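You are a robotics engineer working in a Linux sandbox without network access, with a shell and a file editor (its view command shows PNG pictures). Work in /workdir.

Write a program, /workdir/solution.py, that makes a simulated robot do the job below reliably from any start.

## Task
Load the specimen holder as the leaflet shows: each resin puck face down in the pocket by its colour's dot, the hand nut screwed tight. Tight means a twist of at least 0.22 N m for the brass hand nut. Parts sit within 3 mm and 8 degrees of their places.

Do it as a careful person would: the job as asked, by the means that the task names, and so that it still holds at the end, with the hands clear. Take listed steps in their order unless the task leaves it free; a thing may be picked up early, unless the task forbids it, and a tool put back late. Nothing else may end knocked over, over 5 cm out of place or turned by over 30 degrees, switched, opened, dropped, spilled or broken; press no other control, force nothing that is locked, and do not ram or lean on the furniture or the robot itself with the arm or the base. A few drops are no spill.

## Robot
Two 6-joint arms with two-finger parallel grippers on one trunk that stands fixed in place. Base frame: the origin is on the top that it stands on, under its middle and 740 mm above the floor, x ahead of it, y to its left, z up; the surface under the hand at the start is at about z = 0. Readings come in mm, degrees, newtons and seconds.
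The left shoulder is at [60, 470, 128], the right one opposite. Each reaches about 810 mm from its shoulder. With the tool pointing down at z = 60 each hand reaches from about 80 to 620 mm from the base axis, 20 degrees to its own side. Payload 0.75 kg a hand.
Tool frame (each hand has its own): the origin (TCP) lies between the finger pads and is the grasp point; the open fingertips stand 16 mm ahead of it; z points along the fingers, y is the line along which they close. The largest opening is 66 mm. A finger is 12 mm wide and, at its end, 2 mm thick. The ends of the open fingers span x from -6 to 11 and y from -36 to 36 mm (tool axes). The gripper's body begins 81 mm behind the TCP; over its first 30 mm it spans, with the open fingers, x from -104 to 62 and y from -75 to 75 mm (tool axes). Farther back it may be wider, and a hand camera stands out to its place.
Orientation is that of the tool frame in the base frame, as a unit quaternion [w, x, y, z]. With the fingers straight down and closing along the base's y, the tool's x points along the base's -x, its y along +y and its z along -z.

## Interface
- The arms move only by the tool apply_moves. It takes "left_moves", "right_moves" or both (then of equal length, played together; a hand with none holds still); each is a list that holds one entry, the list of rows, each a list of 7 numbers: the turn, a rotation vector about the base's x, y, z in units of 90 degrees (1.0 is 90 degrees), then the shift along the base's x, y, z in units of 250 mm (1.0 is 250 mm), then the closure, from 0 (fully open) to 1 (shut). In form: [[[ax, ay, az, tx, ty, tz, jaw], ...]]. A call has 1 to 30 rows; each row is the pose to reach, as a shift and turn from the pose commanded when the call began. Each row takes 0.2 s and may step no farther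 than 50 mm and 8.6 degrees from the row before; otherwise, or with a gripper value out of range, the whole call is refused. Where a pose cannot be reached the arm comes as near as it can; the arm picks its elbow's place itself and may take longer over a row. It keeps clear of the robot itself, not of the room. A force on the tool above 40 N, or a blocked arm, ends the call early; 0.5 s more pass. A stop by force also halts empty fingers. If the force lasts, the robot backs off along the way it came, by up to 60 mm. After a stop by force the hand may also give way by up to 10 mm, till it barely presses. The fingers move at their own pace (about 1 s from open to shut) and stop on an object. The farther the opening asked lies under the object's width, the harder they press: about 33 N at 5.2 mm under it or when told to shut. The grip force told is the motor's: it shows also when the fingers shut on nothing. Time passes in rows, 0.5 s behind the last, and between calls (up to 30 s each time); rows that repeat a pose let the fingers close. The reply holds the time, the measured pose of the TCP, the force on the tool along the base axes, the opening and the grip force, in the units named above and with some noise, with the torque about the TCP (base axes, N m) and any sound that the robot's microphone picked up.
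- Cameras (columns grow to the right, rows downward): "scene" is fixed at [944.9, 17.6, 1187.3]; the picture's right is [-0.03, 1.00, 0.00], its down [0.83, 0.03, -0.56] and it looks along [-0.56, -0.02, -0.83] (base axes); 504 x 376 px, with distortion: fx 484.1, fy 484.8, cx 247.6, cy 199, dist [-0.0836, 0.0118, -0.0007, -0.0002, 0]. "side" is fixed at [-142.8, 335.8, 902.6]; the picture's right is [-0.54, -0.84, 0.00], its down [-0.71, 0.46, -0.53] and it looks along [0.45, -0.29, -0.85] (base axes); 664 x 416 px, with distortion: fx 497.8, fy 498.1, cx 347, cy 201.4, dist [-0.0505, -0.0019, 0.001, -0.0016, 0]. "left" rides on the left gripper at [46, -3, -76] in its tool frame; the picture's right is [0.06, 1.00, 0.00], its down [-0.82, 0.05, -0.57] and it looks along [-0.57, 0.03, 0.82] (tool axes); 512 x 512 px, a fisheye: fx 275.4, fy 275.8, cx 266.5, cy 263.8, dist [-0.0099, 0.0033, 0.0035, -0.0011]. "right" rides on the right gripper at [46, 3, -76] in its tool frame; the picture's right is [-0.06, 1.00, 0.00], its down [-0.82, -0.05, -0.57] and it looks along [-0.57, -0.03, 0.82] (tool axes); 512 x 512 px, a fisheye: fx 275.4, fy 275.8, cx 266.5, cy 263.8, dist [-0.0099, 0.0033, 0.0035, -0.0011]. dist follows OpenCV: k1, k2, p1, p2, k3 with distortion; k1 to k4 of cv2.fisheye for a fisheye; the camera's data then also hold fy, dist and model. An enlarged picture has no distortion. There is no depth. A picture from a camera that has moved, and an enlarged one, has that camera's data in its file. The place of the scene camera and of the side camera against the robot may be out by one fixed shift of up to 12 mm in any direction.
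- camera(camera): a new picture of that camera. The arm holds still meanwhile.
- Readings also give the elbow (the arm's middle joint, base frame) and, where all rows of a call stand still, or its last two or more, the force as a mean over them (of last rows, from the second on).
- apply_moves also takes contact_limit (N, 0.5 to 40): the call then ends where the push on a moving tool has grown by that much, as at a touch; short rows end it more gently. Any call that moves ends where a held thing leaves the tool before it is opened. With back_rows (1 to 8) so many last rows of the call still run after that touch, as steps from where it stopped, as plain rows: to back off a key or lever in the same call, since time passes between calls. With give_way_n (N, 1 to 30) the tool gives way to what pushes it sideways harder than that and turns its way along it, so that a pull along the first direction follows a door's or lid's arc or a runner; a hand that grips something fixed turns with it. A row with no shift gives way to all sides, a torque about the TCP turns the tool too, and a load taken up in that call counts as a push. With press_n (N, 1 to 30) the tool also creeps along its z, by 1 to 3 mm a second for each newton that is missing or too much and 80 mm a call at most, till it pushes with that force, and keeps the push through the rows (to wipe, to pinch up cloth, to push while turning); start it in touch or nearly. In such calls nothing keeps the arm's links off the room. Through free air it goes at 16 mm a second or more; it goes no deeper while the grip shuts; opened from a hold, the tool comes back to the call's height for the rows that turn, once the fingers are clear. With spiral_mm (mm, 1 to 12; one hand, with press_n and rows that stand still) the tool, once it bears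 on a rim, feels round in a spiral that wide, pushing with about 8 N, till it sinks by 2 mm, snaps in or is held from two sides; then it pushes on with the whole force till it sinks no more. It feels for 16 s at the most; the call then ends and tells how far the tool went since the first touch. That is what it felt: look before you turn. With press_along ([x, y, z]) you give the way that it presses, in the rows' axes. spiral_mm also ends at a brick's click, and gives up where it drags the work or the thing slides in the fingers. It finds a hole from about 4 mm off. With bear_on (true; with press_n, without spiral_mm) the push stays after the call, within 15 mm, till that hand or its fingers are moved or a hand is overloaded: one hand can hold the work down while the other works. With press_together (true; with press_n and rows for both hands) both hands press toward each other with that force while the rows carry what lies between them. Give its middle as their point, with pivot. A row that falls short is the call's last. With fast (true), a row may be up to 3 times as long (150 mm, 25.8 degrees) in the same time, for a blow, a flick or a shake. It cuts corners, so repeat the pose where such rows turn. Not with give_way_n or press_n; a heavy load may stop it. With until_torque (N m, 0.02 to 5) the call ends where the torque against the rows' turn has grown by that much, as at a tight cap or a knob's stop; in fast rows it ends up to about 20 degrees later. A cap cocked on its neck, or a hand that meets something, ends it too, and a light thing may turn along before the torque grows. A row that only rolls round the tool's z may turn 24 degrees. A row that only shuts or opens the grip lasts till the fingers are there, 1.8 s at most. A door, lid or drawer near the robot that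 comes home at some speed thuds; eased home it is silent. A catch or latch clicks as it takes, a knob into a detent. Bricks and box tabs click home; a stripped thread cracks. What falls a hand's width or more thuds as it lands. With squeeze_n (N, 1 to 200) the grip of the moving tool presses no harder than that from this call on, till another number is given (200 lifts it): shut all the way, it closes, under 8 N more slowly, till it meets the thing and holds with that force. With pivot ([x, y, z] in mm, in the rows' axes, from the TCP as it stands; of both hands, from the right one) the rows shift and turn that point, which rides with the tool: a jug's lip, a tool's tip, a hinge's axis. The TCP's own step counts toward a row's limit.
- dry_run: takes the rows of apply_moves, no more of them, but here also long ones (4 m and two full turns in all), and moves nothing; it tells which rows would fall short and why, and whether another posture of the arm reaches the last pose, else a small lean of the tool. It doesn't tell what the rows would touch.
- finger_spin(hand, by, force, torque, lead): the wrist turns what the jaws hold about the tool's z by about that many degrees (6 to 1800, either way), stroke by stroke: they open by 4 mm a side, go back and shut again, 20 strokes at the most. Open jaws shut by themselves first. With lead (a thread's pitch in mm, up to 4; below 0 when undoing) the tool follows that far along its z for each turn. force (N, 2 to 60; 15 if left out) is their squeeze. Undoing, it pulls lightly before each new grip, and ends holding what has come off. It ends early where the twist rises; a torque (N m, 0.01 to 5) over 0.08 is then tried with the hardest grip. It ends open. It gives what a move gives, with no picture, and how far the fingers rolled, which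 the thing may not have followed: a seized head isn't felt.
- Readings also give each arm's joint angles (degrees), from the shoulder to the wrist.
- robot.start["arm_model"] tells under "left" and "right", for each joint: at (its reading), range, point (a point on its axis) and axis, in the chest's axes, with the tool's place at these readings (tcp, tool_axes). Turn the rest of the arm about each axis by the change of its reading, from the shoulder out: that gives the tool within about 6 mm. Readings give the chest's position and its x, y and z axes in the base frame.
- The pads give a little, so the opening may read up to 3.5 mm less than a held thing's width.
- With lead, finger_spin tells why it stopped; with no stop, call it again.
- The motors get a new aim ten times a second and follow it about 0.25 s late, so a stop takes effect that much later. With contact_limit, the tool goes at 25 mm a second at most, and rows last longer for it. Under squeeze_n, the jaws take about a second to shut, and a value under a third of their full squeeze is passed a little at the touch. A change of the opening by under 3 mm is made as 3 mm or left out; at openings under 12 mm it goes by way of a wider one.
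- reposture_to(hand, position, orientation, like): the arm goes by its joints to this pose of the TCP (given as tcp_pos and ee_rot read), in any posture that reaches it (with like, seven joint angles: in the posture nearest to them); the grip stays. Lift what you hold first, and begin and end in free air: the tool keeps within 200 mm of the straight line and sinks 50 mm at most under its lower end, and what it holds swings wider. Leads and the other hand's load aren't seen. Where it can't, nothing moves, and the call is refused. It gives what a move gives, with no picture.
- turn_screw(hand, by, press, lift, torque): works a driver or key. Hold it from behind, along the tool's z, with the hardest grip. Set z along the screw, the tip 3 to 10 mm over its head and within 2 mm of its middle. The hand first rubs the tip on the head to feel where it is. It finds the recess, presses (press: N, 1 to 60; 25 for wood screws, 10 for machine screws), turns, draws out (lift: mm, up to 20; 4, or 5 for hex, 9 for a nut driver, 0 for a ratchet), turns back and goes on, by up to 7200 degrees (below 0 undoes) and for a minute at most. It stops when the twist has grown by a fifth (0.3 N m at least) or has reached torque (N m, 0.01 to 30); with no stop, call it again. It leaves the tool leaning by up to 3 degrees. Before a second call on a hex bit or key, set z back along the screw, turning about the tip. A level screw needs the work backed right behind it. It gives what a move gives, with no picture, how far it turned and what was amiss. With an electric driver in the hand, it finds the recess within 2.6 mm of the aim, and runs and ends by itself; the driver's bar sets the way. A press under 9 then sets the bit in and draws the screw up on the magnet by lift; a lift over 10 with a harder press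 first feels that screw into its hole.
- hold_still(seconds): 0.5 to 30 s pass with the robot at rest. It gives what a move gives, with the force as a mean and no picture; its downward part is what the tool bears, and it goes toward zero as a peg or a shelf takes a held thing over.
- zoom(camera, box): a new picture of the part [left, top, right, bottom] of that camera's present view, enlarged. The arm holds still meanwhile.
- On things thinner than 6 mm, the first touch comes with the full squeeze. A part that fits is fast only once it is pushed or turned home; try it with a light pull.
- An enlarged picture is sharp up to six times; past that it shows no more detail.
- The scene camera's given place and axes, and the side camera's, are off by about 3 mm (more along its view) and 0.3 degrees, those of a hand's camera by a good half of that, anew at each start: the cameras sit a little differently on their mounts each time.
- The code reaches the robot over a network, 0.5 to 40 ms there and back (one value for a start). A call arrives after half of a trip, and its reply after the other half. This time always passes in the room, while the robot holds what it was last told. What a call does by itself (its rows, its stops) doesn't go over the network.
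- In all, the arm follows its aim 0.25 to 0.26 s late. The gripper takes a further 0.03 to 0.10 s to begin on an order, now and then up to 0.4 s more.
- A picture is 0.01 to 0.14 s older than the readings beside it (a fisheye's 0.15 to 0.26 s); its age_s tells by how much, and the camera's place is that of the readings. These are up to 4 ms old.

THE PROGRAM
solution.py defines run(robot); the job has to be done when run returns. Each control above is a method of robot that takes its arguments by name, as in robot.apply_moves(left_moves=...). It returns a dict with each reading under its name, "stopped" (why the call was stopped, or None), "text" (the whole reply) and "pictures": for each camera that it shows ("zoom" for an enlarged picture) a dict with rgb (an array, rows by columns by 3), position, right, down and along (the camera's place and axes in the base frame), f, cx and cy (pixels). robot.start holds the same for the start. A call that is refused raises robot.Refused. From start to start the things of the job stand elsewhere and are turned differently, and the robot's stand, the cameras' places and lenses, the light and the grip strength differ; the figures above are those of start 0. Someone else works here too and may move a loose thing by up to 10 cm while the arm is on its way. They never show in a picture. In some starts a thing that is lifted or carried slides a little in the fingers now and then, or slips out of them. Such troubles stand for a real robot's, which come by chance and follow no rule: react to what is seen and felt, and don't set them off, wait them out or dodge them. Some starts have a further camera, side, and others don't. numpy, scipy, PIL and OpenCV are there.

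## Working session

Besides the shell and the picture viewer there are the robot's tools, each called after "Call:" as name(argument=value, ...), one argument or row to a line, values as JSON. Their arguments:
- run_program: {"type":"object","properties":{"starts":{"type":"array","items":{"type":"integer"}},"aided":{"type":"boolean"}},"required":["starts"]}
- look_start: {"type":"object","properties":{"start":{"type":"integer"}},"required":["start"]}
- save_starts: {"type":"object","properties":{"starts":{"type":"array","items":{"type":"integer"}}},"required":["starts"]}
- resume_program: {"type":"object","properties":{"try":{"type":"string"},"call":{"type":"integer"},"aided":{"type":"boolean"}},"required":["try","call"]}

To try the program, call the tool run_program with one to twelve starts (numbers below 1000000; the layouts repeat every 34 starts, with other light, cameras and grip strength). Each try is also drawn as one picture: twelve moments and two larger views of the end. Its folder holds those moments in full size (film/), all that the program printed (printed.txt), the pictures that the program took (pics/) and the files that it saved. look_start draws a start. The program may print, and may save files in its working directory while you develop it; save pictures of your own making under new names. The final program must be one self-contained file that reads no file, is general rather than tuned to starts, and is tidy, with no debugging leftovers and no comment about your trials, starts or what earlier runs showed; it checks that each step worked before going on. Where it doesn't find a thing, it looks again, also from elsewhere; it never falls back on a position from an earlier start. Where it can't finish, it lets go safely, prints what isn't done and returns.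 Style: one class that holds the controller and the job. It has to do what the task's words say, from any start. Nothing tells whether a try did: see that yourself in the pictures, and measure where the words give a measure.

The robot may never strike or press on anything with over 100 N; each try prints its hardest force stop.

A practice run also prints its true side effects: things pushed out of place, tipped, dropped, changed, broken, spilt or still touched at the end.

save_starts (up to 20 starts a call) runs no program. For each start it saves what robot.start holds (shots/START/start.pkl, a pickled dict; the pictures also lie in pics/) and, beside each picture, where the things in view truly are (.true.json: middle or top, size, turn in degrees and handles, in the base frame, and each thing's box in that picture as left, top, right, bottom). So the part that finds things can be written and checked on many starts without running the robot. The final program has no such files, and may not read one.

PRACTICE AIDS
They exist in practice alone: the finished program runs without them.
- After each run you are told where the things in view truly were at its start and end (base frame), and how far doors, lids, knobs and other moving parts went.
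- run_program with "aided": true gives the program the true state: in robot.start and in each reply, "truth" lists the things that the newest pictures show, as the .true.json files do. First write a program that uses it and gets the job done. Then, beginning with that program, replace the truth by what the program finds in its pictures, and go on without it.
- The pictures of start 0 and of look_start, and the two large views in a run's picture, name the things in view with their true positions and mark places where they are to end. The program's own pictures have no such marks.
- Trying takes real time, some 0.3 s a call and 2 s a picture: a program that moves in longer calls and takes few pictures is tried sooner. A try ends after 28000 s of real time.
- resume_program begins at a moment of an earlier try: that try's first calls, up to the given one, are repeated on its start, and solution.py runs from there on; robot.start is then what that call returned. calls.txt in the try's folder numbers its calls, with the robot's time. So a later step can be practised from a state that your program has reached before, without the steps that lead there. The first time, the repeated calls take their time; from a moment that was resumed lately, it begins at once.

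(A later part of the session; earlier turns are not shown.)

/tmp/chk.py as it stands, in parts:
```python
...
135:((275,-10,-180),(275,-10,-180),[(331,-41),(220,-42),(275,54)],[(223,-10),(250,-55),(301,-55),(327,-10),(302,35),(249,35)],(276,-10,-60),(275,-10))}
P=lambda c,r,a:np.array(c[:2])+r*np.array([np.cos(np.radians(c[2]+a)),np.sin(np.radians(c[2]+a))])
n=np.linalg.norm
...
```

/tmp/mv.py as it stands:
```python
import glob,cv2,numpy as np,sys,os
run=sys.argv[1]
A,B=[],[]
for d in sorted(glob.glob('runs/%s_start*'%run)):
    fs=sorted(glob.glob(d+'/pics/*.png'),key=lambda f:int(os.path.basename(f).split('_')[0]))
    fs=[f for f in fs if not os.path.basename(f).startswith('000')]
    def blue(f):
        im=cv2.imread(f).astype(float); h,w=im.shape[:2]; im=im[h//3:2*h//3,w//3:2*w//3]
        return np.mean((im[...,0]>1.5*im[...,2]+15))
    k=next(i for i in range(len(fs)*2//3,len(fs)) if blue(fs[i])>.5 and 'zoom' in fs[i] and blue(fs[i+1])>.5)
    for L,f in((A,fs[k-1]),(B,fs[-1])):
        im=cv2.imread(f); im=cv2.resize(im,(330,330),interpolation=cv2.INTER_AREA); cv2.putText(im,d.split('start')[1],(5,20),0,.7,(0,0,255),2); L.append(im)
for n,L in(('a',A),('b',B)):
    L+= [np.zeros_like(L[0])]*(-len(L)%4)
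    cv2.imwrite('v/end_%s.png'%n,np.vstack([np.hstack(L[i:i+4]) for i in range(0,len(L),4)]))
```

View /workdir/v/m.png

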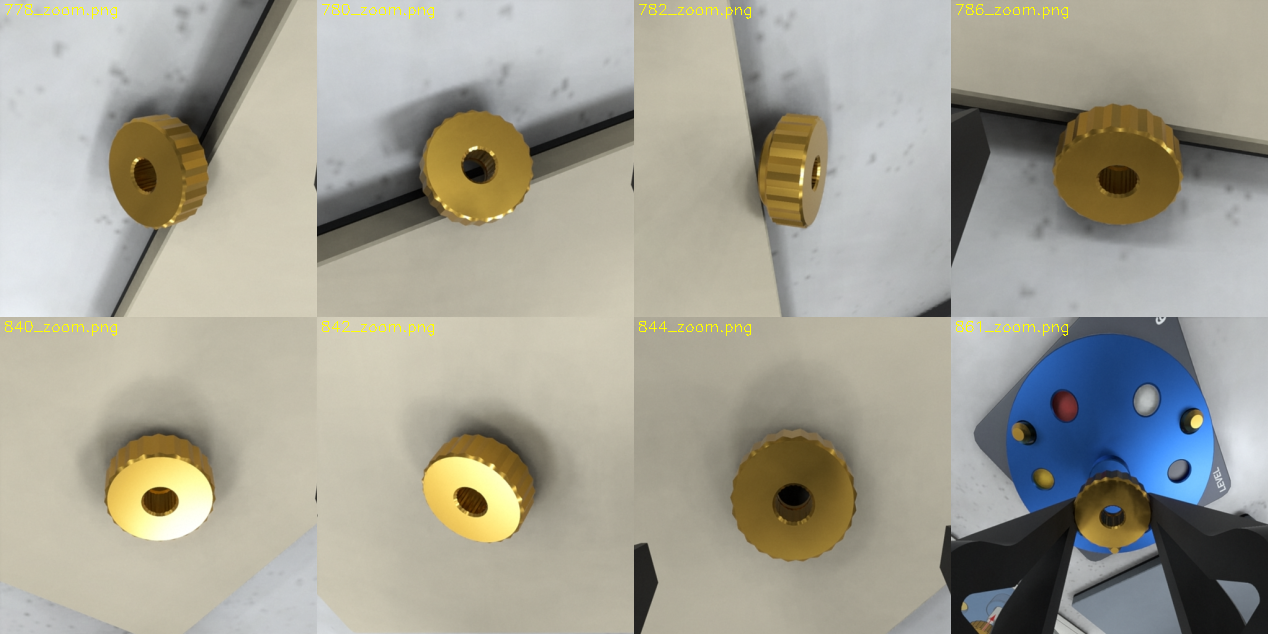

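Call:
run_program(
  starts=[118,121,122,123,124,126,127,128,131,132,133,134],
)

```text
start 118: the program ran to its end; ended at 959 s after 670 calls; force stops 0; side effects: none; picture: runs/026_start118/film.png
truly, at the start (base frame, mm): levelling plate middle [332.0, -3.0, 38.0], turned 177.0 degrees; silver pocket disc middle [373.0, 201.0, 30.0], turned -90.0 degrees; brass drive pin middle [430.0, 312.0, 29.0], turned -90.0 degrees; brass drive pin middle [375.0, 312.0, 29.0], turned -90.0 degrees; brass drive pin middle [393.0, 370.0, 6.0], turned 17.0 degrees; red resin puck middle [215.0, -271.0, 30.0], turned 98.0 degrees; yellow resin puck middle [236.0, 127.0, 30.0], turned -9.0 degrees; green resin puck middle [185.0, 334.0, 12.0], turned 51.0 degrees; blue resin puck middle [201.0, -199.0, 30.0], turned 118.0 degrees; black resin puck middle [243.0, 225.0, 30.0], turned -90.0 degrees; white resin puck middle [257.0, -380.0, 30.0], turned 8.0 degrees; blue pressure plate middle [329.0, -211.0, 28.0], turned 108.0 degrees; brass hand nut middle [325.0, -367.0, 26.0], turned -97.0 degrees; grey specimen holder board middle [335.0, 225.0, 9.0], turned -90.0 degrees; beige specimen holder board middle [322.0, -269.0, 9.0], turned -76.0 degrees; specimen holder leaflet middle [595.0, 58.0, 133.0], turned -87.0 degrees
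truly, at the end (base frame, mm): levelling plate middle [332.0, -3.0, 38.0], turned 177.0 degrees; silver pocket disc middle [332.0, -3.0, 24.0], turned 177.0 degrees; brass drive pin middle [335.0, 62.0, 33.0], turned -135.0 degrees; brass drive pin middle [274.0, -31.0, 33.0], turned -130.0 degrees; brass drive pin middle [385.0, -38.0, 33.0], turned 100.0 degrees; red resin puck middle [280.0, 0.0, 24.0], turned 82.0 degrees; yellow resin puck middle [303.0, -46.0, 24.0], turned -25.0 degrees; green resin puck middle [355.0, -49.0, 24.0], turned 161.0 degrees; blue resin puck middle [383.0, -6.0, 24.0], turned 97.0 degrees; black resin puck middle [360.0, 40.0, 24.0], turned -120.0 degrees; white resin puck middle [308.0, 43.0, 24.0], turned 50.0 degrees; blue pressure plate middle [332.0, -2.0, 46.0], turned 176.0 degrees; brass hand nut middle [332.0, -3.0, 64.0], turned -89.0 degrees; beige specimen holder board middle [322.0, -269.0, 9.0], turned -76.0 degrees; grey specimen holder board middle [335.0, 225.0, 9.0], turned -90.0 degrees; yellow polishing cloth middle [100.0, -733.0, 19.0], its own corners [[45.0, -735.0, 1.0], [100.0, -815.0, 1.0], [151.0, -812.0, 5.0], [89.0, -594.0, 1.0]], 27% lying open
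The holder is loaded and the nut is tight.

start 121: the program ran to its end; ended at 951 s after 697 calls; force stops 0; side effects: none; picture: runs/026_start121/film.png
truly, at the start (base frame, mm): levelling plate middle [357.0, -10.0, 38.0], turned -6.0 degrees; silver pocket disc middle [379.0, 191.0, 30.0], turned -92.0 degrees; brass drive pin middle [439.0, 301.0, 29.0], turned -92.0 degrees; brass drive pin middle [384.0, 302.0, 29.0], turned -92.0 degrees; brass drive pin middle [328.0, 344.0, 20.0], turned 146.0 degrees; red resin puck middle [240.0, -249.0, 30.0], turned -86.0 degrees; yellow resin puck middle [260.0, 119.0, 30.0], turned -24.0 degrees; green resin puck middle [215.0, 370.0, 12.0], turned 30.0 degrees; blue resin puck middle [244.0, -175.0, 30.0], turned 116.0 degrees; black resin puck middle [257.0, 200.0, 30.0], turned 162.0 degrees; white resin puck middle [245.0, -317.0, 30.0], turned -86.0 degrees; blue pressure plate middle [367.0, -211.0, 28.0], turned -86.0 degrees; brass hand nut middle [452.0, -354.0, 17.0], turned 175.0 degrees; beige specimen holder board middle [331.0, -242.0, 9.0], turned -86.0 degrees; grey specimen holder board middle [341.0, 217.0, 9.0], turned -92.0 degrees; specimen holder leaflet middle [598.0, 32.0, 133.0], turned -90.0 degrees
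truly, at the end (base frame, mm): levelling plate middle [357.0, -10.0, 38.0], turned -6.0 degrees; silver pocket disc middle [357.0, -10.0, 24.0], turned -6.0 degrees; brass drive pin middle [416.0, 16.0, 33.0], turned -111.0 degrees; brass drive pin middle [350.0, -73.0, 33.0], turned -136.0 degrees; brass drive pin middle [306.0, 29.0, 33.0], turned 112.0 degrees; red resin puck middle [409.0, -16.0, 24.0], turned -50.0 degrees; yellow resin puck middle [389.0, 32.0, 24.0], turned -17.0 degrees; green resin puck middle [336.0, 38.0, 24.0], turned -6.0 degrees; blue resin puck middle [306.0, -3.0, 24.0], turned 94.0 degrees; black resin puck middle [326.0, -52.0, 24.0], turned -178.0 degrees; white resin puck middle [378.0, -58.0, 24.0], turned -65.0 degrees; blue pressure plate middle [357.0, -9.0, 46.0], turned -127.0 degrees; brass hand nut middle [357.0, -10.0, 64.0], turned -99.0 degrees; beige specimen holder board middle [331.0, -242.0, 9.0], turned -86.0 degrees; grey specimen holder board middle [341.0, 217.0, 9.0], turned -92.0 degrees; yellow polishing cloth middle [100.0, -733.0, 19.0], its own corners [[45.0, -735.0, 1.0], [100.0, -815.0, 1.0], [151.0, -812.0, 5.0], [89.0, -594.0, 1.0]], 27% lying open
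The holder is loaded and the nut is tight.

start 122: the program ran to its end; ended at 920 s after 643 calls; force stops 0; side effects: none; picture: runs/026_start122/film.png
truly, at the start (base frame, mm): levelling plate middle [305.0, -10.0, 38.0], turned -90.0 degrees; silver pocket disc middle [373.0, 201.0, 30.0], turned -90.0 degrees; brass drive pin middle [351.0, 362.0, 6.0], turned 2.0 degrees; brass drive pin middle [375.0, 312.0, 29.0], turned -90.0 degrees; brass drive pin middle [306.0, 344.0, 20.0], turned -80.0 degrees; red resin puck middle [217.0, -236.0, 30.0], turned -81.0 degrees; yellow resin puck middle [256.0, 119.0, 30.0], turned -167.0 degrees; green resin puck middle [258.0, 358.0, 12.0], turned -165.0 degrees; blue resin puck middle [219.0, -167.0, 30.0], turned -169.0 degrees; black resin puck middle [243.0, 225.0, 30.0], turned -90.0 degrees; white resin puck middle [212.0, -376.0, 30.0], turned -118.0 degrees; blue pressure plate middle [355.0, -212.0, 28.0], turned 16.0 degrees; brass hand nut middle [363.0, -348.0, 26.0], turned -84.0 degrees; grey specimen holder board middle [335.0, 225.0, 9.0], turned -90.0 degrees; specimen holder leaflet middle [605.0, -15.0, 133.0], turned -91.0 degrees; beige specimen holder board middle [318.0, -266.0, 9.0], turned -84.0 degrees
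truly, at the end (base frame, mm): levelling plate middle [305.0, -10.0, 38.0], turned -90.0 degrees; silver pocket disc middle [305.0, -10.0, 24.0], turned -91.0 degrees; brass drive pin middle [336.0, -65.0, 33.0], turned -172.0 degrees; brass drive pin middle [337.0, 45.0, 33.0], turned -124.0 degrees; brass drive pin middle [241.0, -9.0, 33.0], turned -129.0 degrees; red resin puck middle [304.0, -62.0, 24.0], turned -74.0 degrees; yellow resin puck middle [350.0, -37.0, 24.0], turned -148.0 degrees; green resin puck middle [350.0, 16.0, 24.0], turned -162.0 degrees; blue resin puck middle [305.0, 43.0, 24.0], turned -167.0 degrees; black resin puck middle [260.0, 16.0, 24.0], turned -94.0 degrees; white resin puck middle [260.0, -36.0, 24.0], turned -120.0 degrees; blue pressure plate middle [305.0, -10.0, 46.0], turned 29.0 degrees; brass hand nut middle [305.0, -10.0, 64.0], turned -77.0 degrees; beige specimen holder board middle [318.0, -266.0, 9.0], turned -84.0 degrees; grey specimen holder board middle [335.0, 225.0, 9.0], turned -90.0 degrees; yellow polishing cloth middle [100.0, -733.0, 19.0], its own corners [[45.0, -735.0, 1.0], [100.0, -815.0, 1.0], [151.0, -812.0, 5.0], [89.0, -594.0, 1.0]], 27% lying open
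The holder is loaded and the nut is tight.

start 123: the program ran to its end; ended at 916 s after 657 calls; force stops 0; side effects: none; picture: runs/026_start123/film.png
truly, at the start (base frame, mm): levelling plate middle [262.0, -15.0, 38.0], turned -76.0 degrees; silver pocket disc middle [373.0, 201.0, 30.0], turned -90.0 degrees; brass drive pin middle [320.0, 344.0, 20.0], turned -149.0 degrees; brass drive pin middle [274.0, 343.0, 20.0], turned -12.0 degrees; brass drive pin middle [320.0, 312.0, 29.0], turned -90.0 degrees; red resin puck middle [238.0, -221.0, 30.0], turned -177.0 degrees; yellow resin puck middle [243.0, 157.0, 30.0], turned -90.0 degrees; green resin puck middle [224.0, 357.0, 12.0], turned 75.0 degrees; blue resin puck middle [262.0, -164.0, 30.0], turned 118.0 degrees; black resin puck middle [243.0, 225.0, 30.0], turned -90.0 degrees; white resin puck middle [258.0, -346.0, 30.0], turned -23.0 degrees; blue pressure plate middle [379.0, -237.0, 28.0], turned -97.0 degrees; brass hand nut middle [392.0, -388.0, 17.0], turned 58.0 degrees; grey specimen holder board middle [335.0, 225.0, 9.0], turned -90.0 degrees; specimen holder leaflet middle [589.0, 23.0, 133.0], turned -90.0 degrees; beige specimen holder board middle [337.0, -260.0, 9.0], turned -97.0 degrees
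truly, at the end (base frame, mm): levelling plate middle [262.0, -15.0, 38.0], turned -76.0 degrees; silver pocket disc middle [262.0, -15.0, 24.0], turned -76.0 degrees; brass drive pin middle [200.0, -31.0, 33.0], turned 106.0 degrees; brass drive pin middle [279.0, 46.0, 33.0], turned -33.0 degrees; brass drive pin middle [306.0, -62.0, 33.0], turned -126.0 degrees; red resin puck middle [274.0, -65.0, 24.0], turned -172.0 degrees; yellow resin puck middle [311.0, -29.0, 24.0], turned -80.0 degrees; green resin puck middle [299.0, 21.0, 24.0], turned 39.0 degrees; blue resin puck middle [249.0, 35.0, 24.0], turned 168.0 degrees; black resin puck middle [212.0, -1.0, 24.0], turned 163.0 degrees; white resin puck middle [224.0, -51.0, 24.0], turned -4.0 degrees; blue pressure plate middle [261.0, -15.0, 46.0], turned -76.0 degrees; brass hand nut middle [262.0, -15.0, 64.0], turned -173.0 degrees; beige specimen holder board middle [337.0, -260.0, 9.0], turned -97.0 degrees; grey specimen holder board middle [335.0, 225.0, 9.0], turned -90.0 degrees; yellow polishing cloth middle [100.0, -733.0, 19.0], its own corners [[45.0, -735.0, 1.0], [100.0, -815.0, 1.0], [151.0, -812.0, 5.0], [89.0, -594.0, 1.0]], 27% lying open
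The holder is loaded and the nut is tight.

start 124: the program ran to its end; ended at 1039 s after 735 calls; force stops 0; side effects: none; picture: runs/026_start124/film.png
truly, at the start (base frame, mm): levelling plate middle [313.0, -19.0, 38.0], turned -95.0 degrees; silver pocket disc middle [382.0, 189.0, 30.0], turned 17.0 degrees; brass drive pin middle [465.0, 344.0, 20.0], turned 13.0 degrees; brass drive pin middle [375.0, 312.0, 29.0], turned -90.0 degrees; brass drive pin middle [320.0, 312.0, 29.0], turned -90.0 degrees; red resin puck middle [252.0, -283.0, 30.0], turned 139.0 degrees; yellow resin puck middle [208.0, 68.0, 15.0], turned 93.0 degrees; green resin puck middle [240.0, 319.0, 30.0], turned -20.0 degrees; blue resin puck middle [263.0, -186.0, 30.0], turned 82.0 degrees; black resin puck middle [243.0, 225.0, 30.0], turned -90.0 degrees; white resin puck middle [246.0, -340.0, 30.0], turned -90.0 degrees; blue pressure plate middle [387.0, -250.0, 28.0], turned -11.0 degrees; brass hand nut middle [403.0, -398.0, 18.0], turned 1.0 degrees; specimen holder leaflet middle [590.0, -10.0, 133.0], turned -90.0 degrees; grey specimen holder board middle [335.0, 225.0, 9.0], turned -90.0 degrees; beige specimen holder board middle [338.0, -273.0, 9.0], turned -90.0 degrees
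truly, at the end (base frame, mm): levelling plate middle [313.0, -19.0, 38.0], turned -95.0 degrees; silver pocket disc middle [314.0, -19.0, 24.0], turned -95.0 degrees; brass drive pin middle [350.0, 33.0, 33.0], turned -60.0 degrees; brass drive pin middle [341.0, -77.0, 33.0], turned -125.0 degrees; brass drive pin middle [250.0, -14.0, 33.0], turned -167.0 degrees; red resin puck middle [309.0, -71.0, 24.0], turned 147.0 degrees; yellow resin puck middle [357.0, -49.0, 24.0], turned -173.0 degrees; green resin puck middle [361.0, 2.0, 24.0], turned -52.0 degrees; blue resin puck middle [318.0, 33.0, 24.0], turned 86.0 degrees; black resin puck middle [271.0, 10.0, 24.0], turned -103.0 degrees; white resin puck middle [266.0, -41.0, 24.0], turned -68.0 degrees; blue pressure plate middle [313.0, -19.0, 46.0], turned 25.0 degrees; brass hand nut middle [313.0, -19.0, 64.0], turned -134.0 degrees; beige specimen holder board middle [338.0, -273.0, 9.0], turned -90.0 degrees; grey specimen holder board middle [335.0, 225.0, 9.0], turned -90.0 degrees; yellow polishing cloth middle [100.0, -733.0, 19.0], its own corners [[45.0, -735.0, 1.0], [100.0, -815.0, 1.0], [151.0, -812.0, 5.0], [89.0, -594.0, 1.0]], 27% lying open
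The holder is loaded and the nut is tight.

start 126: the program ran to its end; ended at 900 s after 647 calls; force stops 0; side effects: none; picture: runs/026_start126/film.png
truly, at the start (base frame, mm): levelling plate middle [309.0, -70.0, 38.0], turned -83.0 degrees; silver pocket disc middle [379.0, 160.0, 30.0], turned -87.0 degrees; brass drive pin middle [430.0, 274.0, 29.0], turned -87.0 degrees; brass drive pin middle [464.0, 279.0, 29.0], turned 142.0 degrees; brass drive pin middle [320.0, 268.0, 29.0], turned -87.0 degrees; red resin puck middle [257.0, -289.0, 30.0], turned -91.0 degrees; yellow resin puck middle [251.0, 109.0, 30.0], turned -87.0 degrees; green resin puck middle [162.0, 203.0, 12.0], turned -35.0 degrees; blue resin puck middle [258.0, -221.0, 30.0], turned -91.0 degrees; black resin puck middle [266.0, 159.0, 30.0], turned -87.0 degrees; white resin puck middle [242.0, -380.0, 30.0], turned -85.0 degrees; blue pressure plate middle [387.0, -263.0, 28.0], turned -91.0 degrees; brass hand nut middle [412.0, -389.0, 26.0], turned 91.0 degrees; grey specimen holder board middle [339.0, 182.0, 9.0], turned -87.0 degrees; beige specimen holder board middle [349.0, -291.0, 9.0], turned -91.0 degrees; specimen holder leaflet middle [593.0, -44.0, 133.0], turned -89.0 degrees
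truly, at the end (base frame, mm): levelling plate middle [309.0, -70.0, 38.0], turned -83.0 degrees; silver pocket disc middle [309.0, -70.0, 24.0], turned -83.0 degrees; brass drive pin middle [335.0, -11.0, 33.0], turned -130.0 degrees; brass drive pin middle [245.0, -77.0, 33.0], turned 57.0 degrees; brass drive pin middle [347.0, -121.0, 33.0], turned -158.0 degrees; red resin puck middle [314.0, -121.0, 24.0], turned -78.0 degrees; yellow resin puck middle [357.0, -90.0, 24.0], turned -38.0 degrees; green resin puck middle [350.0, -39.0, 24.0], turned -10.0 degrees; blue resin puck middle [303.0, -18.0, 24.0], turned -77.0 degrees; black resin puck middle [261.0, -48.0, 24.0], turned -100.0 degrees; white resin puck middle [267.0, -101.0, 24.0], turned -53.0 degrees; blue pressure plate middle [309.0, -70.0, 46.0], turned -84.0 degrees; brass hand nut middle [309.0, -70.0, 64.0], turned 93.0 degrees; beige specimen holder board middle [349.0, -291.0, 9.0], turned -91.0 degrees; grey specimen holder board middle [339.0, 182.0, 9.0], turned -87.0 degrees; yellow polishing cloth middle [100.0, -783.0, 19.0], its own corners [[45.0, -785.0, 1.0], [100.0, -865.0, 1.0], [151.0, -862.0, 5.0], [89.0, -644.0, 1.0]], 27% lying open
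The holder is loaded and the nut is tight.

start 127: the program ran to its end; ended at 938 s after 666 calls; force stops 0; side effects: none; picture: runs/026_start127/film.png
truly, at the start (base frame, mm): levelling plate middle [313.0, -56.0, 38.0], turned -104.0 degrees; silver pocket disc middle [373.0, 151.0, 30.0], turned -90.0 degrees; brass drive pin middle [430.0, 262.0, 29.0], turned -90.0 degrees; brass drive pin middle [466.0, 295.0, 20.0], turned 78.0 degrees; brass drive pin middle [284.0, 311.0, 6.0], turned 3.0 degrees; red resin puck middle [248.0, -310.0, 30.0], turned -97.0 degrees; yellow resin puck middle [256.0, 118.0, 30.0], turned -78.0 degrees; green resin puck middle [163.0, 295.0, 12.0], turned -100.0 degrees; blue resin puck middle [264.0, -222.0, 30.0], turned -82.0 degrees; black resin puck middle [243.0, 175.0, 30.0], turned -90.0 degrees; white resin puck middle [254.0, -401.0, 30.0], turned 118.0 degrees; blue pressure plate middle [381.0, -297.0, 28.0], turned -97.0 degrees; brass hand nut middle [380.0, -404.0, 26.0], turned 173.0 degrees; grey specimen holder board middle [335.0, 175.0, 9.0], turned -90.0 degrees; specimen holder leaflet middle [598.0, -42.0, 133.0], turned -91.0 degrees; beige specimen holder board middle [340.0, -320.0, 9.0], turned -97.0 degrees
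truly, at the end (base frame, mm): levelling plate middle [313.0, -56.0, 38.0], turned -104.0 degrees; silver pocket disc middle [313.0, -56.0, 24.0], turned -104.0 degrees; brass drive pin middle [331.0, -117.0, 33.0], turned -98.0 degrees; brass drive pin middle [251.0, -41.0, 33.0], turned 21.0 degrees; brass drive pin middle [357.0, -9.0, 33.0], turned 150.0 degrees; red resin puck middle [301.0, -107.0, 24.0], turned -85.0 degrees; yellow resin puck middle [351.0, -91.0, 24.0], turned -62.0 degrees; green resin puck middle [363.0, -41.0, 24.0], turned -1.0 degrees; blue resin puck middle [325.0, -5.0, 24.0], turned -81.0 degrees; black resin puck middle [275.0, -19.0, 24.0], turned -102.0 degrees; white resin puck middle [263.0, -70.0, 24.0], turned 161.0 degrees; blue pressure plate middle [313.0, -56.0, 46.0], turned -104.0 degrees; brass hand nut middle [313.0, -56.0, 64.0], turned -167.0 degrees; beige specimen holder board middle [340.0, -320.0, 9.0], turned -97.0 degrees; grey specimen holder board middle [335.0, 175.0, 9.0], turned -90.0 degrees
The holder is loaded and the nut is tight.

start 128: the program ran to its end; ended at 972 s after 664 calls; force stops 0; side effects: none; picture: runs/026_start128/film.png
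truly, at the start (base frame, mm): levelling plate middle [306.0, -9.0, 38.0], turned 107.0 degrees; silver pocket disc middle [373.0, 201.0, 30.0], turned -90.0 degrees; brass drive pin middle [430.0, 312.0, 29.0], turned -90.0 degrees; brass drive pin middle [417.0, 362.0, 6.0], turned -5.0 degrees; brass drive pin middle [320.0, 312.0, 29.0], turned -90.0 degrees; red resin puck middle [236.0, -262.0, 30.0], turned -90.0 degrees; yellow resin puck middle [243.0, 157.0, 30.0], turned -90.0 degrees; green resin puck middle [235.0, 366.0, 12.0], turned 91.0 degrees; blue resin puck middle [231.0, -217.0, 30.0], turned 85.0 degrees; black resin puck middle [258.0, 218.0, 30.0], turned -100.0 degrees; white resin puck middle [237.0, -330.0, 30.0], turned -90.0 degrees; blue pressure plate middle [366.0, -233.0, 28.0], turned -90.0 degrees; brass hand nut middle [445.0, -342.0, 26.0], turned -4.0 degrees; grey specimen holder board middle [335.0, 225.0, 9.0], turned -90.0 degrees; beige specimen holder board middle [328.0, -261.0, 9.0], turned -90.0 degrees; specimen holder leaflet middle [588.0, -68.0, 133.0], turned -90.0 degrees
truly, at the end (base frame, mm): levelling plate middle [306.0, -9.0, 38.0], turned 107.0 degrees; silver pocket disc middle [306.0, -9.0, 24.0], turned 107.0 degrees; brass drive pin middle [259.0, 35.0, 33.0], turned -136.0 degrees; brass drive pin middle [367.0, 11.0, 33.0], turned -152.0 degrees; brass drive pin middle [292.0, -71.0, 33.0], turned -131.0 degrees; red resin puck middle [291.0, 41.0, 24.0], turned -62.0 degrees; yellow resin puck middle [256.0, 3.0, 24.0], turned -89.0 degrees; green resin puck middle [271.0, -47.0, 24.0], turned 141.0 degrees; blue resin puck middle [321.0, -59.0, 24.0], turned 89.0 degrees; black resin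 puck middle [357.0, -21.0, 24.0], turned -98.0 degrees; white resin puck middle [342.0, 29.0, 24.0], turned -61.0 degrees; blue pressure plate middle [306.0, -9.0, 46.0], turned -13.0 degrees; brass hand nut middle [306.0, -9.0, 64.0], turned 6.0 degrees; beige specimen holder board middle [328.0, -261.0, 9.0], turned -90.0 degrees; grey specimen holder board middle [335.0, 225.0, 9.0], turned -90.0 degrees; yellow polishing cloth middle [100.0, -733.0, 19.0], its own corners [[45.0, -735.0, 1.0], [100.0, -815.0, 1.0], [151.0, -812.0, 5.0], [89.0, -594.0, 1.0]], 27% lying open
The holder is loaded and the nut is tight.

start 131: the program ran to its end; ended at 1373 s after 896 calls; force stops 0; side effects: none; picture: runs/026_start131/film.png
truly, at the start (base frame, mm): levelling plate middle [308.0, -11.0, 38.0], turned -87.0 degrees; silver pocket disc middle [377.0, 210.0, 30.0], turned -177.0 degrees; brass drive pin middle [282.0, 367.0, 6.0], turned -5.0 degrees; brass drive pin middle [459.0, 343.0, 29.0], turned 11.0 degrees; brass drive pin middle [331.0, 315.0, 29.0], turned -90.0 degrees; red resin puck middle [255.0, -246.0, 30.0], turned -90.0 degrees; yellow resin puck middle [247.0, 122.0, 30.0], turned 123.0 degrees; green resin puck middle [186.0, 304.0, 15.0], turned -81.0 degrees; blue resin puck middle [276.0, -174.0, 30.0], turned -121.0 degrees; black resin puck middle [254.0, 228.0, 30.0], turned -90.0 degrees; white resin puck middle [191.0, -342.0, 15.0], turned -90.0 degrees; blue pressure plate middle [386.0, -219.0, 28.0], turned -90.0 degrees; brass hand nut middle [347.0, -332.0, 26.0], turned 106.0 degrees; grey specimen holder board middle [346.0, 228.0, 9.0], turned -90.0 degrees; specimen holder leaflet middle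 [589.0, 37.0, 133.0], turned -90.0 degrees; beige specimen holder board middle [347.0, -246.0, 9.0], turned -90.0 degrees
truly, at the end (base frame, mm): levelling plate middle [308.0, -11.0, 38.0], turned -87.0 degrees; silver pocket disc middle [308.0, -11.0, 24.0], turned -87.0 degrees; brass drive pin middle [343.0, -64.0, 33.0], turned 143.0 degrees; brass drive pin middle [244.0, -14.0, 33.0], turned 165.0 degrees; brass drive pin middle [337.0, 46.0, 33.0], turned -113.0 degrees; red resin puck middle [311.0, -63.0, 24.0], turned -83.0 degrees; yellow resin puck middle [354.0, -34.0, 24.0], turned 123.0 degrees; green resin puck middle [352.0, 18.0, 24.0], turned -19.0 degrees; blue resin puck middle [305.0, 42.0, 24.0], turned -110.0 degrees; black resin puck middle [261.0, 13.0, 24.0], turned -107.0 degrees; white resin puck middle [264.0, -39.0, 24.0], turned 169.0 degrees; blue pressure plate middle [308.0, -10.0, 46.0], turned -87.0 degrees; brass hand nut middle [308.0, -11.0, 64.0], turned 92.0 degrees; beige specimen holder board middle [347.0, -246.0, 9.0], turned -90.0 degrees; grey specimen holder board middle [346.0, 228.0, 9.0], turned -90.0 degrees; yellow polishing cloth middle [101.0, -733.0, 19.0], its own corners [[45.0, -735.0, 1.0], [100.0, -815.0, 1.0], [151.0, -812.0, 5.0], [90.0, -594.0, 1.0]], 27% lying open
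disc: the left hand stopped: stopped in row 11 (left hand): the held thing left the tool; the commanded pose is now the measured one
white puck: it is no longer where it was
The holder is loaded and the nut is tight.

start 132: the program ran to its end; ended at 1004 s after 692 calls; force stops 0; side effects: none; picture: runs/026_start132/film.png
truly, at the start (base frame, mm): levelling plate middle [356.0, -16.0, 38.0], turned -166.0 degrees; silver pocket disc middle [373.0, 201.0, 30.0], turned -90.0 degrees; brass drive pin middle [267.0, 342.0, 20.0], turned -138.0 degrees; brass drive pin middle [356.0, 361.0, 6.0], turned 6.0 degrees; brass drive pin middle [320.0, 312.0, 29.0], turned -90.0 degrees; red resin puck middle [246.0, -298.0, 30.0], turned 85.0 degrees; yellow resin puck middle [243.0, 157.0, 30.0], turned -90.0 degrees; green resin puck middle [190.0, 363.0, 12.0], turned -86.0 degrees; blue resin puck middle [236.0, -208.0, 30.0], turned -83.0 degrees; black resin puck middle [243.0, 225.0, 30.0], turned -90.0 degrees; white resin puck middle [253.0, -343.0, 30.0], turned -83.0 degrees; blue pressure plate middle [370.0, -232.0, 28.0], turned -83.0 degrees; brass hand nut middle [331.0, -394.0, 17.0], turned 8.0 degrees; specimen holder leaflet middle [601.0, -3.0, 133.0], turned -89.0 degrees; beige specimen holder board middle [336.0, -264.0, 9.0], turned -83.0 degrees; grey specimen holder board middle [335.0, 225.0, 9.0], turned -90.0 degrees
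truly, at the end (base frame, mm): levelling plate middle [356.0, -16.0, 38.0], turned -166.0 degrees; silver pocket disc middle [356.0, -16.0, 24.0], turned -166.0 degrees; brass drive pin middle [340.0, 46.0, 33.0], turned -169.0 degrees; brass drive pin middle [417.0, -34.0, 33.0], turned 122.0 degrees; brass drive pin middle [310.0, -61.0, 33.0], turned -113.0 degrees; red resin puck middle [306.0, -28.0, 24.0], turned 102.0 degrees; yellow resin puck middle [341.0, -66.0, 24.0], turned -125.0 degrees; green resin puck middle [392.0, -54.0, 24.0], turned 11.0 degrees; blue resin puck middle [406.0, -4.0, 24.0], turned -101.0 degrees; black resin puck middle [371.0, 34.0, 24.0], turned -100.0 degrees; white resin puck middle [320.0, 21.0, 24.0], turned -50.0 degrees; blue pressure plate middle [356.0, -16.0, 46.0], turned -46.0 degrees; brass hand nut middle [356.0, -16.0, 64.0], turned 176.0 degrees; beige specimen holder board middle [336.0, -264.0, 9.0], turned -83.0 degrees; grey specimen holder board middle [335.0, 225.0, 9.0], turned -90.0 degrees; yellow polishing cloth middle [100.0, -733.0, 19.0], its own corners [[45.0, -735.0, 1.0], [100.0, -815.0, 1.0], [151.0, -812.0, 5.0], [89.0, -594.0, 1.0]], 27% lying open
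The holder is loaded and the nut is tight.

start 133: the program ran to its end; ended at 1154 s after 780 calls; force stops 0; side effects: none; picture: runs/026_start133/film.png
truly, at the start (base frame, mm): levelling plate middle [292.0, 11.0, 38.0], turned -92.0 degrees; silver pocket disc middle [371.0, 214.0, 30.0], turned -85.0 degrees; brass drive pin middle [418.0, 329.0, 29.0], turned -85.0 degrees; brass drive pin middle [363.0, 324.0, 29.0], turned -85.0 degrees; brass drive pin middle [308.0, 320.0, 29.0], turned -85.0 degrees; red resin puck middle [256.0, -229.0, 30.0], turned -90.0 degrees; yellow resin puck middle [245.0, 158.0, 30.0], turned -85.0 degrees; green resin puck middle [145.0, 287.0, 12.0], turned 78.0 degrees; blue resin puck middle [261.0, -87.0, 15.0], turned 179.0 degrees; black resin puck middle [239.0, 226.0, 30.0], turned -85.0 degrees; white resin puck middle [272.0, -283.0, 30.0], turned 67.0 degrees; blue pressure plate middle [386.0, -202.0, 28.0], turned -90.0 degrees; brass hand nut middle [455.0, -353.0, 17.0], turned 0.0 degrees; grey specimen holder board middle [331.0, 234.0, 9.0], turned -85.0 degrees; beige specimen holder board middle [348.0, -229.0, 9.0], turned -90.0 degrees; specimen holder leaflet middle [590.0, -10.0, 133.0], turned -90.0 degrees
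truly, at the end (base frame, mm): levelling plate middle [292.0, 11.0, 38.0], turned -92.0 degrees; silver pocket disc middle [292.0, 11.0, 24.0], turned -92.0 degrees; brass drive pin middle [326.0, 65.0, 33.0], turned -124.0 degrees; brass drive pin middle [228.0, 13.0, 33.0], turned 177.0 degrees; brass drive pin middle [322.0, -45.0, 33.0], turned -114.0 degrees; red resin puck middle [290.0, -41.0, 24.0], turned -90.0 degrees; yellow resin puck middle [336.0, -16.0, 24.0], turned -82.0 degrees; green resin puck middle [338.0, 35.0, 24.0], turned 76.0 degrees; blue resin puck middle [294.0, 63.0, 24.0], turned -136.0 degrees; black resin puck middle [248.0, 38.0, 24.0], turned -94.0 degrees; white resin puck middle [246.0, -14.0, 24.0], turned 84.0 degrees; blue pressure plate middle [292.0, 11.0, 46.0], turned -92.0 degrees; brass hand nut middle [292.0, 11.0, 64.0], turned -86.0 degrees; grey specimen holder board middle [331.0, 234.0, 9.0], turned -85.0 degrees; beige specimen holder board middle [348.0, -229.0, 9.0], turned -90.0 degrees; yellow polishing cloth middle [100.0, -733.0, 19.0], its own corners [[45.0, -735.0, 1.0], [100.0, -815.0, 1.0], [151.0, -812.0, 5.0], [89.0, -594.0, 1.0]], 27% lying open
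plate: the plate is no longer where it was
The holder is loaded and the nut is tight.

start 134: the program ran to its end; ended at 1065 s after 748 calls; force stops 0; side effects: none; picture: runs/026_start134/film.png
truly, at the start (base frame, mm): levelling plate middle [354.0, -17.0, 38.0], turned 178.0 degrees; silver pocket disc middle [373.0, 201.0, 30.0], turned -90.0 degrees; brass drive pin middle [316.0, 342.0, 20.0], turned -94.0 degrees; brass drive pin middle [320.0, 312.0, 29.0], turned 24.0 degrees; brass drive pin middle [469.0, 325.0, 20.0], turned 166.0 degrees; red resin puck middle [239.0, -263.0, 30.0], turned -91.0 degrees; yellow resin puck middle [243.0, 157.0, 30.0], turned -90.0 degrees; green resin puck middle [153.0, 327.0, 12.0], turned 29.0 degrees; blue resin puck middle [241.0, -195.0, 30.0], turned -91.0 degrees; black resin puck middle [243.0, 225.0, 30.0], turned -90.0 degrees; white resin puck middle [238.0, -331.0, 30.0], turned -91.0 degrees; blue pressure plate middle [370.0, -238.0, 28.0], turned -91.0 degrees; brass hand nut middle [471.0, -354.0, 18.0], turned -95.0 degrees; grey specimen holder board middle [335.0, 225.0, 9.0], turned -90.0 degrees; beige specimen holder board middle [331.0, -265.0, 9.0], turned -91.0 degrees; specimen holder leaflet middle [577.0, -44.0, 133.0], turned -90.0 degrees
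truly, at the end (base frame, mm): levelling plate middle [354.0, -17.0, 38.0], turned 178.0 degrees; silver pocket disc middle [354.0, -17.0, 24.0], turned 177.0 degrees; brass drive pin middle [408.0, -52.0, 33.0], turned -70.0 degrees; brass drive pin middle [297.0, -46.0, 33.0], turned -3.0 degrees; brass drive pin middle [357.0, 47.0, 33.0], turned 128.0 degrees; red resin puck middle [302.0, -15.0, 24.0], turned -93.0 degrees; yellow resin puck middle [326.0, -61.0, 24.0], turned -81.0 degrees; green resin puck middle [378.0, -64.0, 24.0], turned 0.0 degrees; blue resin puck middle [406.0, -19.0, 24.0], turned -106.0 degrees; black resin puck middle [382.0, 27.0, 24.0], turned -115.0 degrees; white resin puck middle [331.0, 29.0, 24.0], turned -59.0 degrees; blue pressure plate middle [354.0, -17.0, 46.0], turned -63.0 degrees; brass hand nut middle [354.0, -17.0, 64.0], turned -123.0 degrees; beige specimen holder board middle [331.0, -265.0, 9.0], turned -91.0 degrees; grey specimen holder board middle [335.0, 225.0, 9.0], turned -90.0 degrees; yellow polishing cloth middle [100.0, -733.0, 19.0], its own corners [[45.0, -735.0, 1.0], [100.0, -815.0, 1.0], [151.0, -812.0, 5.0], [89.0, -594.0, 1.0]], 27% lying open
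The holder is loaded and the nut is tight.
```

```bash
cd /workdir; python3 - <<'EOF'
s=open('/tmp/chk.py').read()
new='''D={118:((332,-3,177),(332,-3,177),[(335,62),(274,-31),(385,-38)],[(280,0),(303,-46),(355,-49),(383,-6),(360,40),(308,43)],(332,-2,176),(332,-3)),
121:((357,-10,-6),(357,-10,-6),[(416,16),(350,-73),(306,29)],[(409,-16),(389,32),(336,38),(306,-3),(326,-52),(378,-58)],(357,-9,-127),(357,-10)),
122:((305,-10,-90),(305,-10,-91),[(336,-65),(337,45),(241,-9)],[(304,-62),(350,-37),(350,16),(305,43),(260,16),(260,-36)],(305,-10,29),(305,-10)),
123:((262,-15,-76),(262,-15,-76),[(200,-31),(279,46),(306,-62)],[(274,-65),(311,-29),(299,21),(249,35),(212,-1),(224,-51)],(261,-15,-76),(262,-15)),
124:((313,-19,-95),(314,-19,-95),[(350,33),(341,-77),(250,-14)],[(309,-71),(357,-49),(361,2),(318,33),(271,10),(266,-41)],(313,-19,25),(313,-19)),
126:((309,-70,-83),(309,-70,-83),[(335,-11),(245,-77),(347,-121)],[(314,-121),(357,-90),(350,-39),(303,-18),(261,-48),(267,-101)],(309,-70,-84),(309,-70)),
127:((313,-56,-104),(313,-56,-104),[(331,-117),(251,-41),(357,-9)],[(301,-107),(351,-91),(363,-41),(325,-5),(275,-19),(263,-70)],(313,-56,-104),(313,-56)),
128:((306,-9,107),(306,-9,107),[(259,35),(367,11),(292,-71)],[(291,41),(256,3),(271,-47),(321,-59),(357,-21),(342,29)],(306,-9,-13),(306,-9)),
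131:((308,-11,-87),(308,-11,-87),[(343,-64),(244,-14),(337,46)],[(311,-63),(354,-34),(352,18),(305,42),(261,13),(264,-39)],(308,-10,-87),(308,-11)),
132:((356,-16,-166),(356,-16,-166),[(340,46),(417,-34),(310,-61)],[(306,-28),(341,-66),(392,-54),(406,-4),(371,34),(320,21)],(356,-16,-46),(356,-16)),
133:((292,11,-92),(292,11,-92),[(326,65),(228,13),(322,-45)],[(290,-41),(336,-16),(338,35),(294,63),(248,38),(246,-14)],(292,11,-92),(292,11)),
134:((354,-17,178),(354,-17,177),[(408,-52),(297,-46),(357,47)],[(302,-15),(326,-61),(378,-64),(406,-19),(382,27),(331,29)],(354,-17,-63),(354,-17))}
'''
exec(s[:s.index('D={')]+new+s[s.index('P=lambda'):])
EOF
python3 /tmp/mv.py 026; md5sum solution.py runs/026_start134/solution.py runs/025_start102/solution.py; grep -n "#" solution.py | grep -v -- "-----" | cut -c1-140
```

```text
118 disc 0.0 0 pucks 1.0 pins 1.4 plate 1.0 -1 nut 0.0
121 disc 0.0 0 pucks 1.7 pins 1.6 plate 1.0 -1 nut 0.0
122 disc 0.0 -1 pucks 1.4 pins 1.0 plate 0.0 0 nut 0.0
123 disc 0.0 0 pucks 1.0 pins 1.1 plate 1.0 0 nut 0.0
124 disc 1.0 0 pucks 1.0 pins 0.8 plate 1.0 0 nut 0.0
126 disc 0.0 0 pucks 1.7 pins 1.0 plate 0.0 -1 nut 0.0
127 disc 0.0 0 pucks 1.3 pins 1.1 plate 0.0 0 nut 0.0
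128 disc 0.0 0 pucks 0.7 pins 1.3 plate 0.0 0 nut 0.0
131 disc 0.0 0 pucks 1.1 pins 0.7 plate 1.0 0 nut 0.0
132 disc 0.0 0 pucks 0.7 pins 0.6 plate 0.0 0 nut 0.0
133 disc 0.0 0 pucks 0.6 pins 0.5 plate 0.0 0 nut 0.0
134 disc 0.0 -1 pucks 0.8 pins 0.4 plate 0.0 0 nut 0.0
3c1b482aa44cc9e6a492e39fd8d36729  solution.py
3c1b482aa44cc9e6a492e39fd8d36729  runs/026_start134/solution.py
3c1b482aa44cc9e6a492e39fd8d36729  runs/025_start102/solution.py
137:# Sections of a finger in the tool frame: z, least x, most x, inner face, outer face.
141:# The gripper's rail, its wrist and the two camera housings, as ranges of x, y and z.
280:# How a part may rest: its slant, the span of headings, and how many of these are fitted.
401:# Each colour's hue in the plane of the two colour tones, and how strong it is at the least.
522:# Spread of an arm's unknown errors: joint zeros, the camera's seat, the foot's height and tilt.
525:# Survey poses of the left hand, mirrored for the right: x, y, z, yaw, lean ahead, lean aside.
531:# Where the middle of a picture lies in the tool frame: for a close look, a wider one and one from afar.
539:# For each kind of part: its width in the fingers, the heights at which it can be gripped, how far
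540:# ahead of the TCP that height may lie, how far the tool may lean from its axis to put it in, how far
541:# it slides in, and the slants to set it down at.
556:# The nut's grip for screwing, the last joint's swing to each side, and the twists in N m at which
557:# a stroke stops, at which tightening ends, and from which on the nut counts as tight.
```

View /workdir/v/end_a.png

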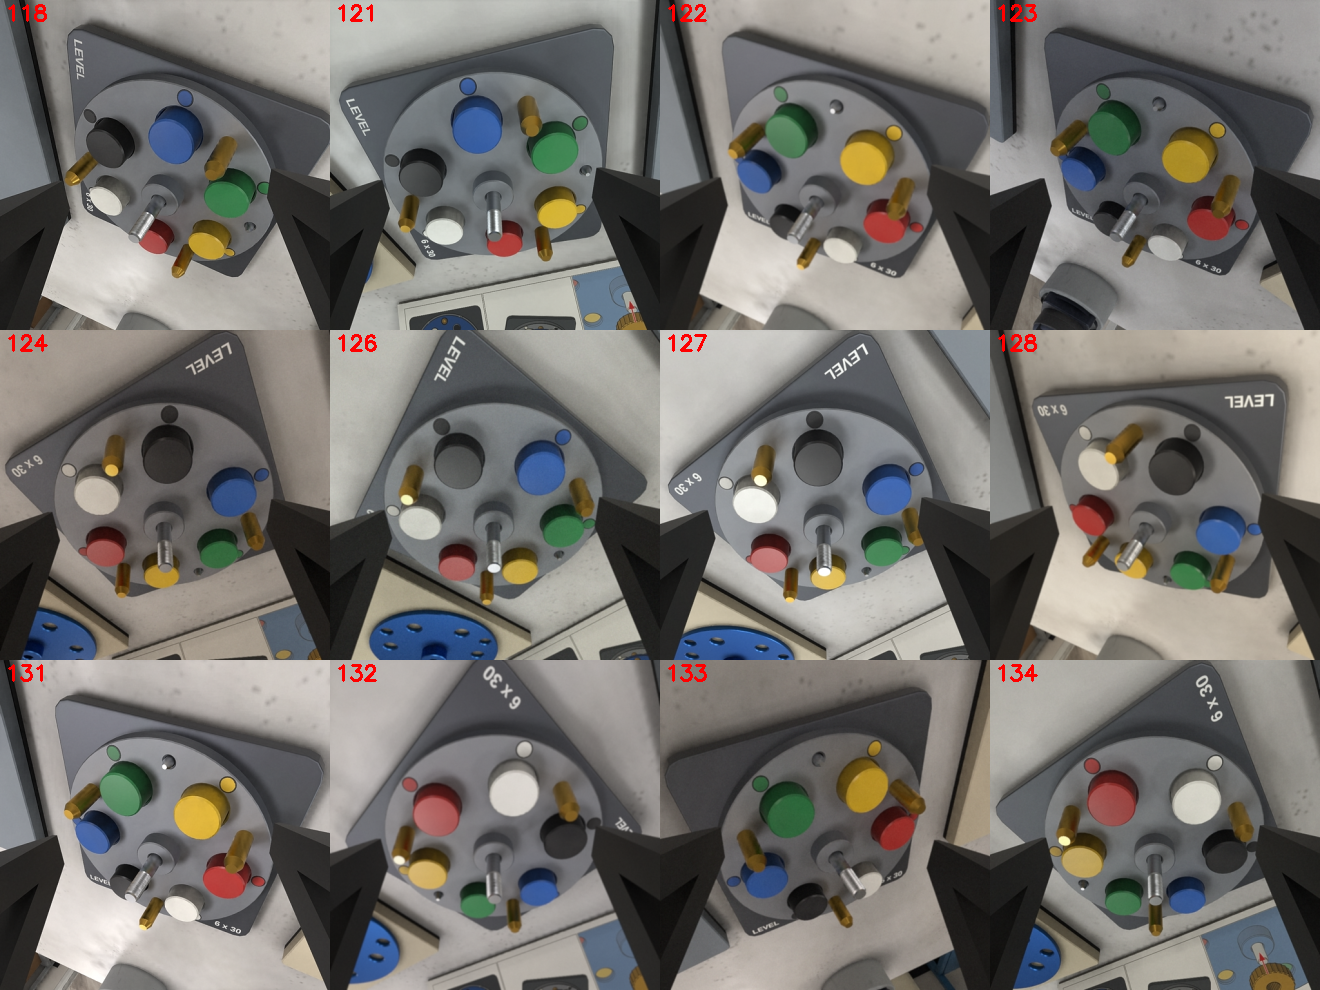

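View /workdir/v/end_b.png

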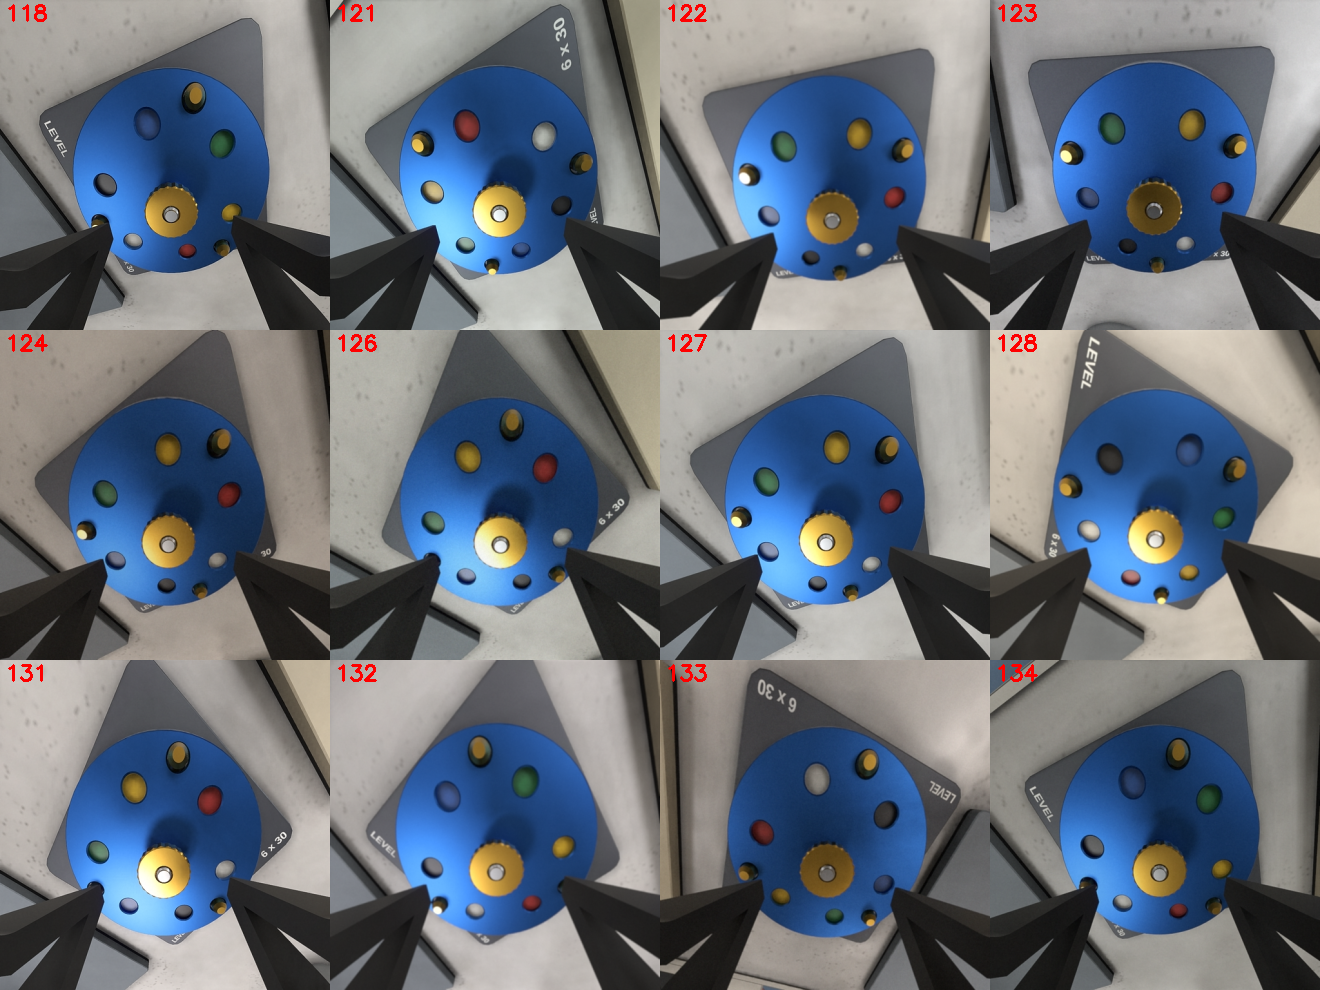

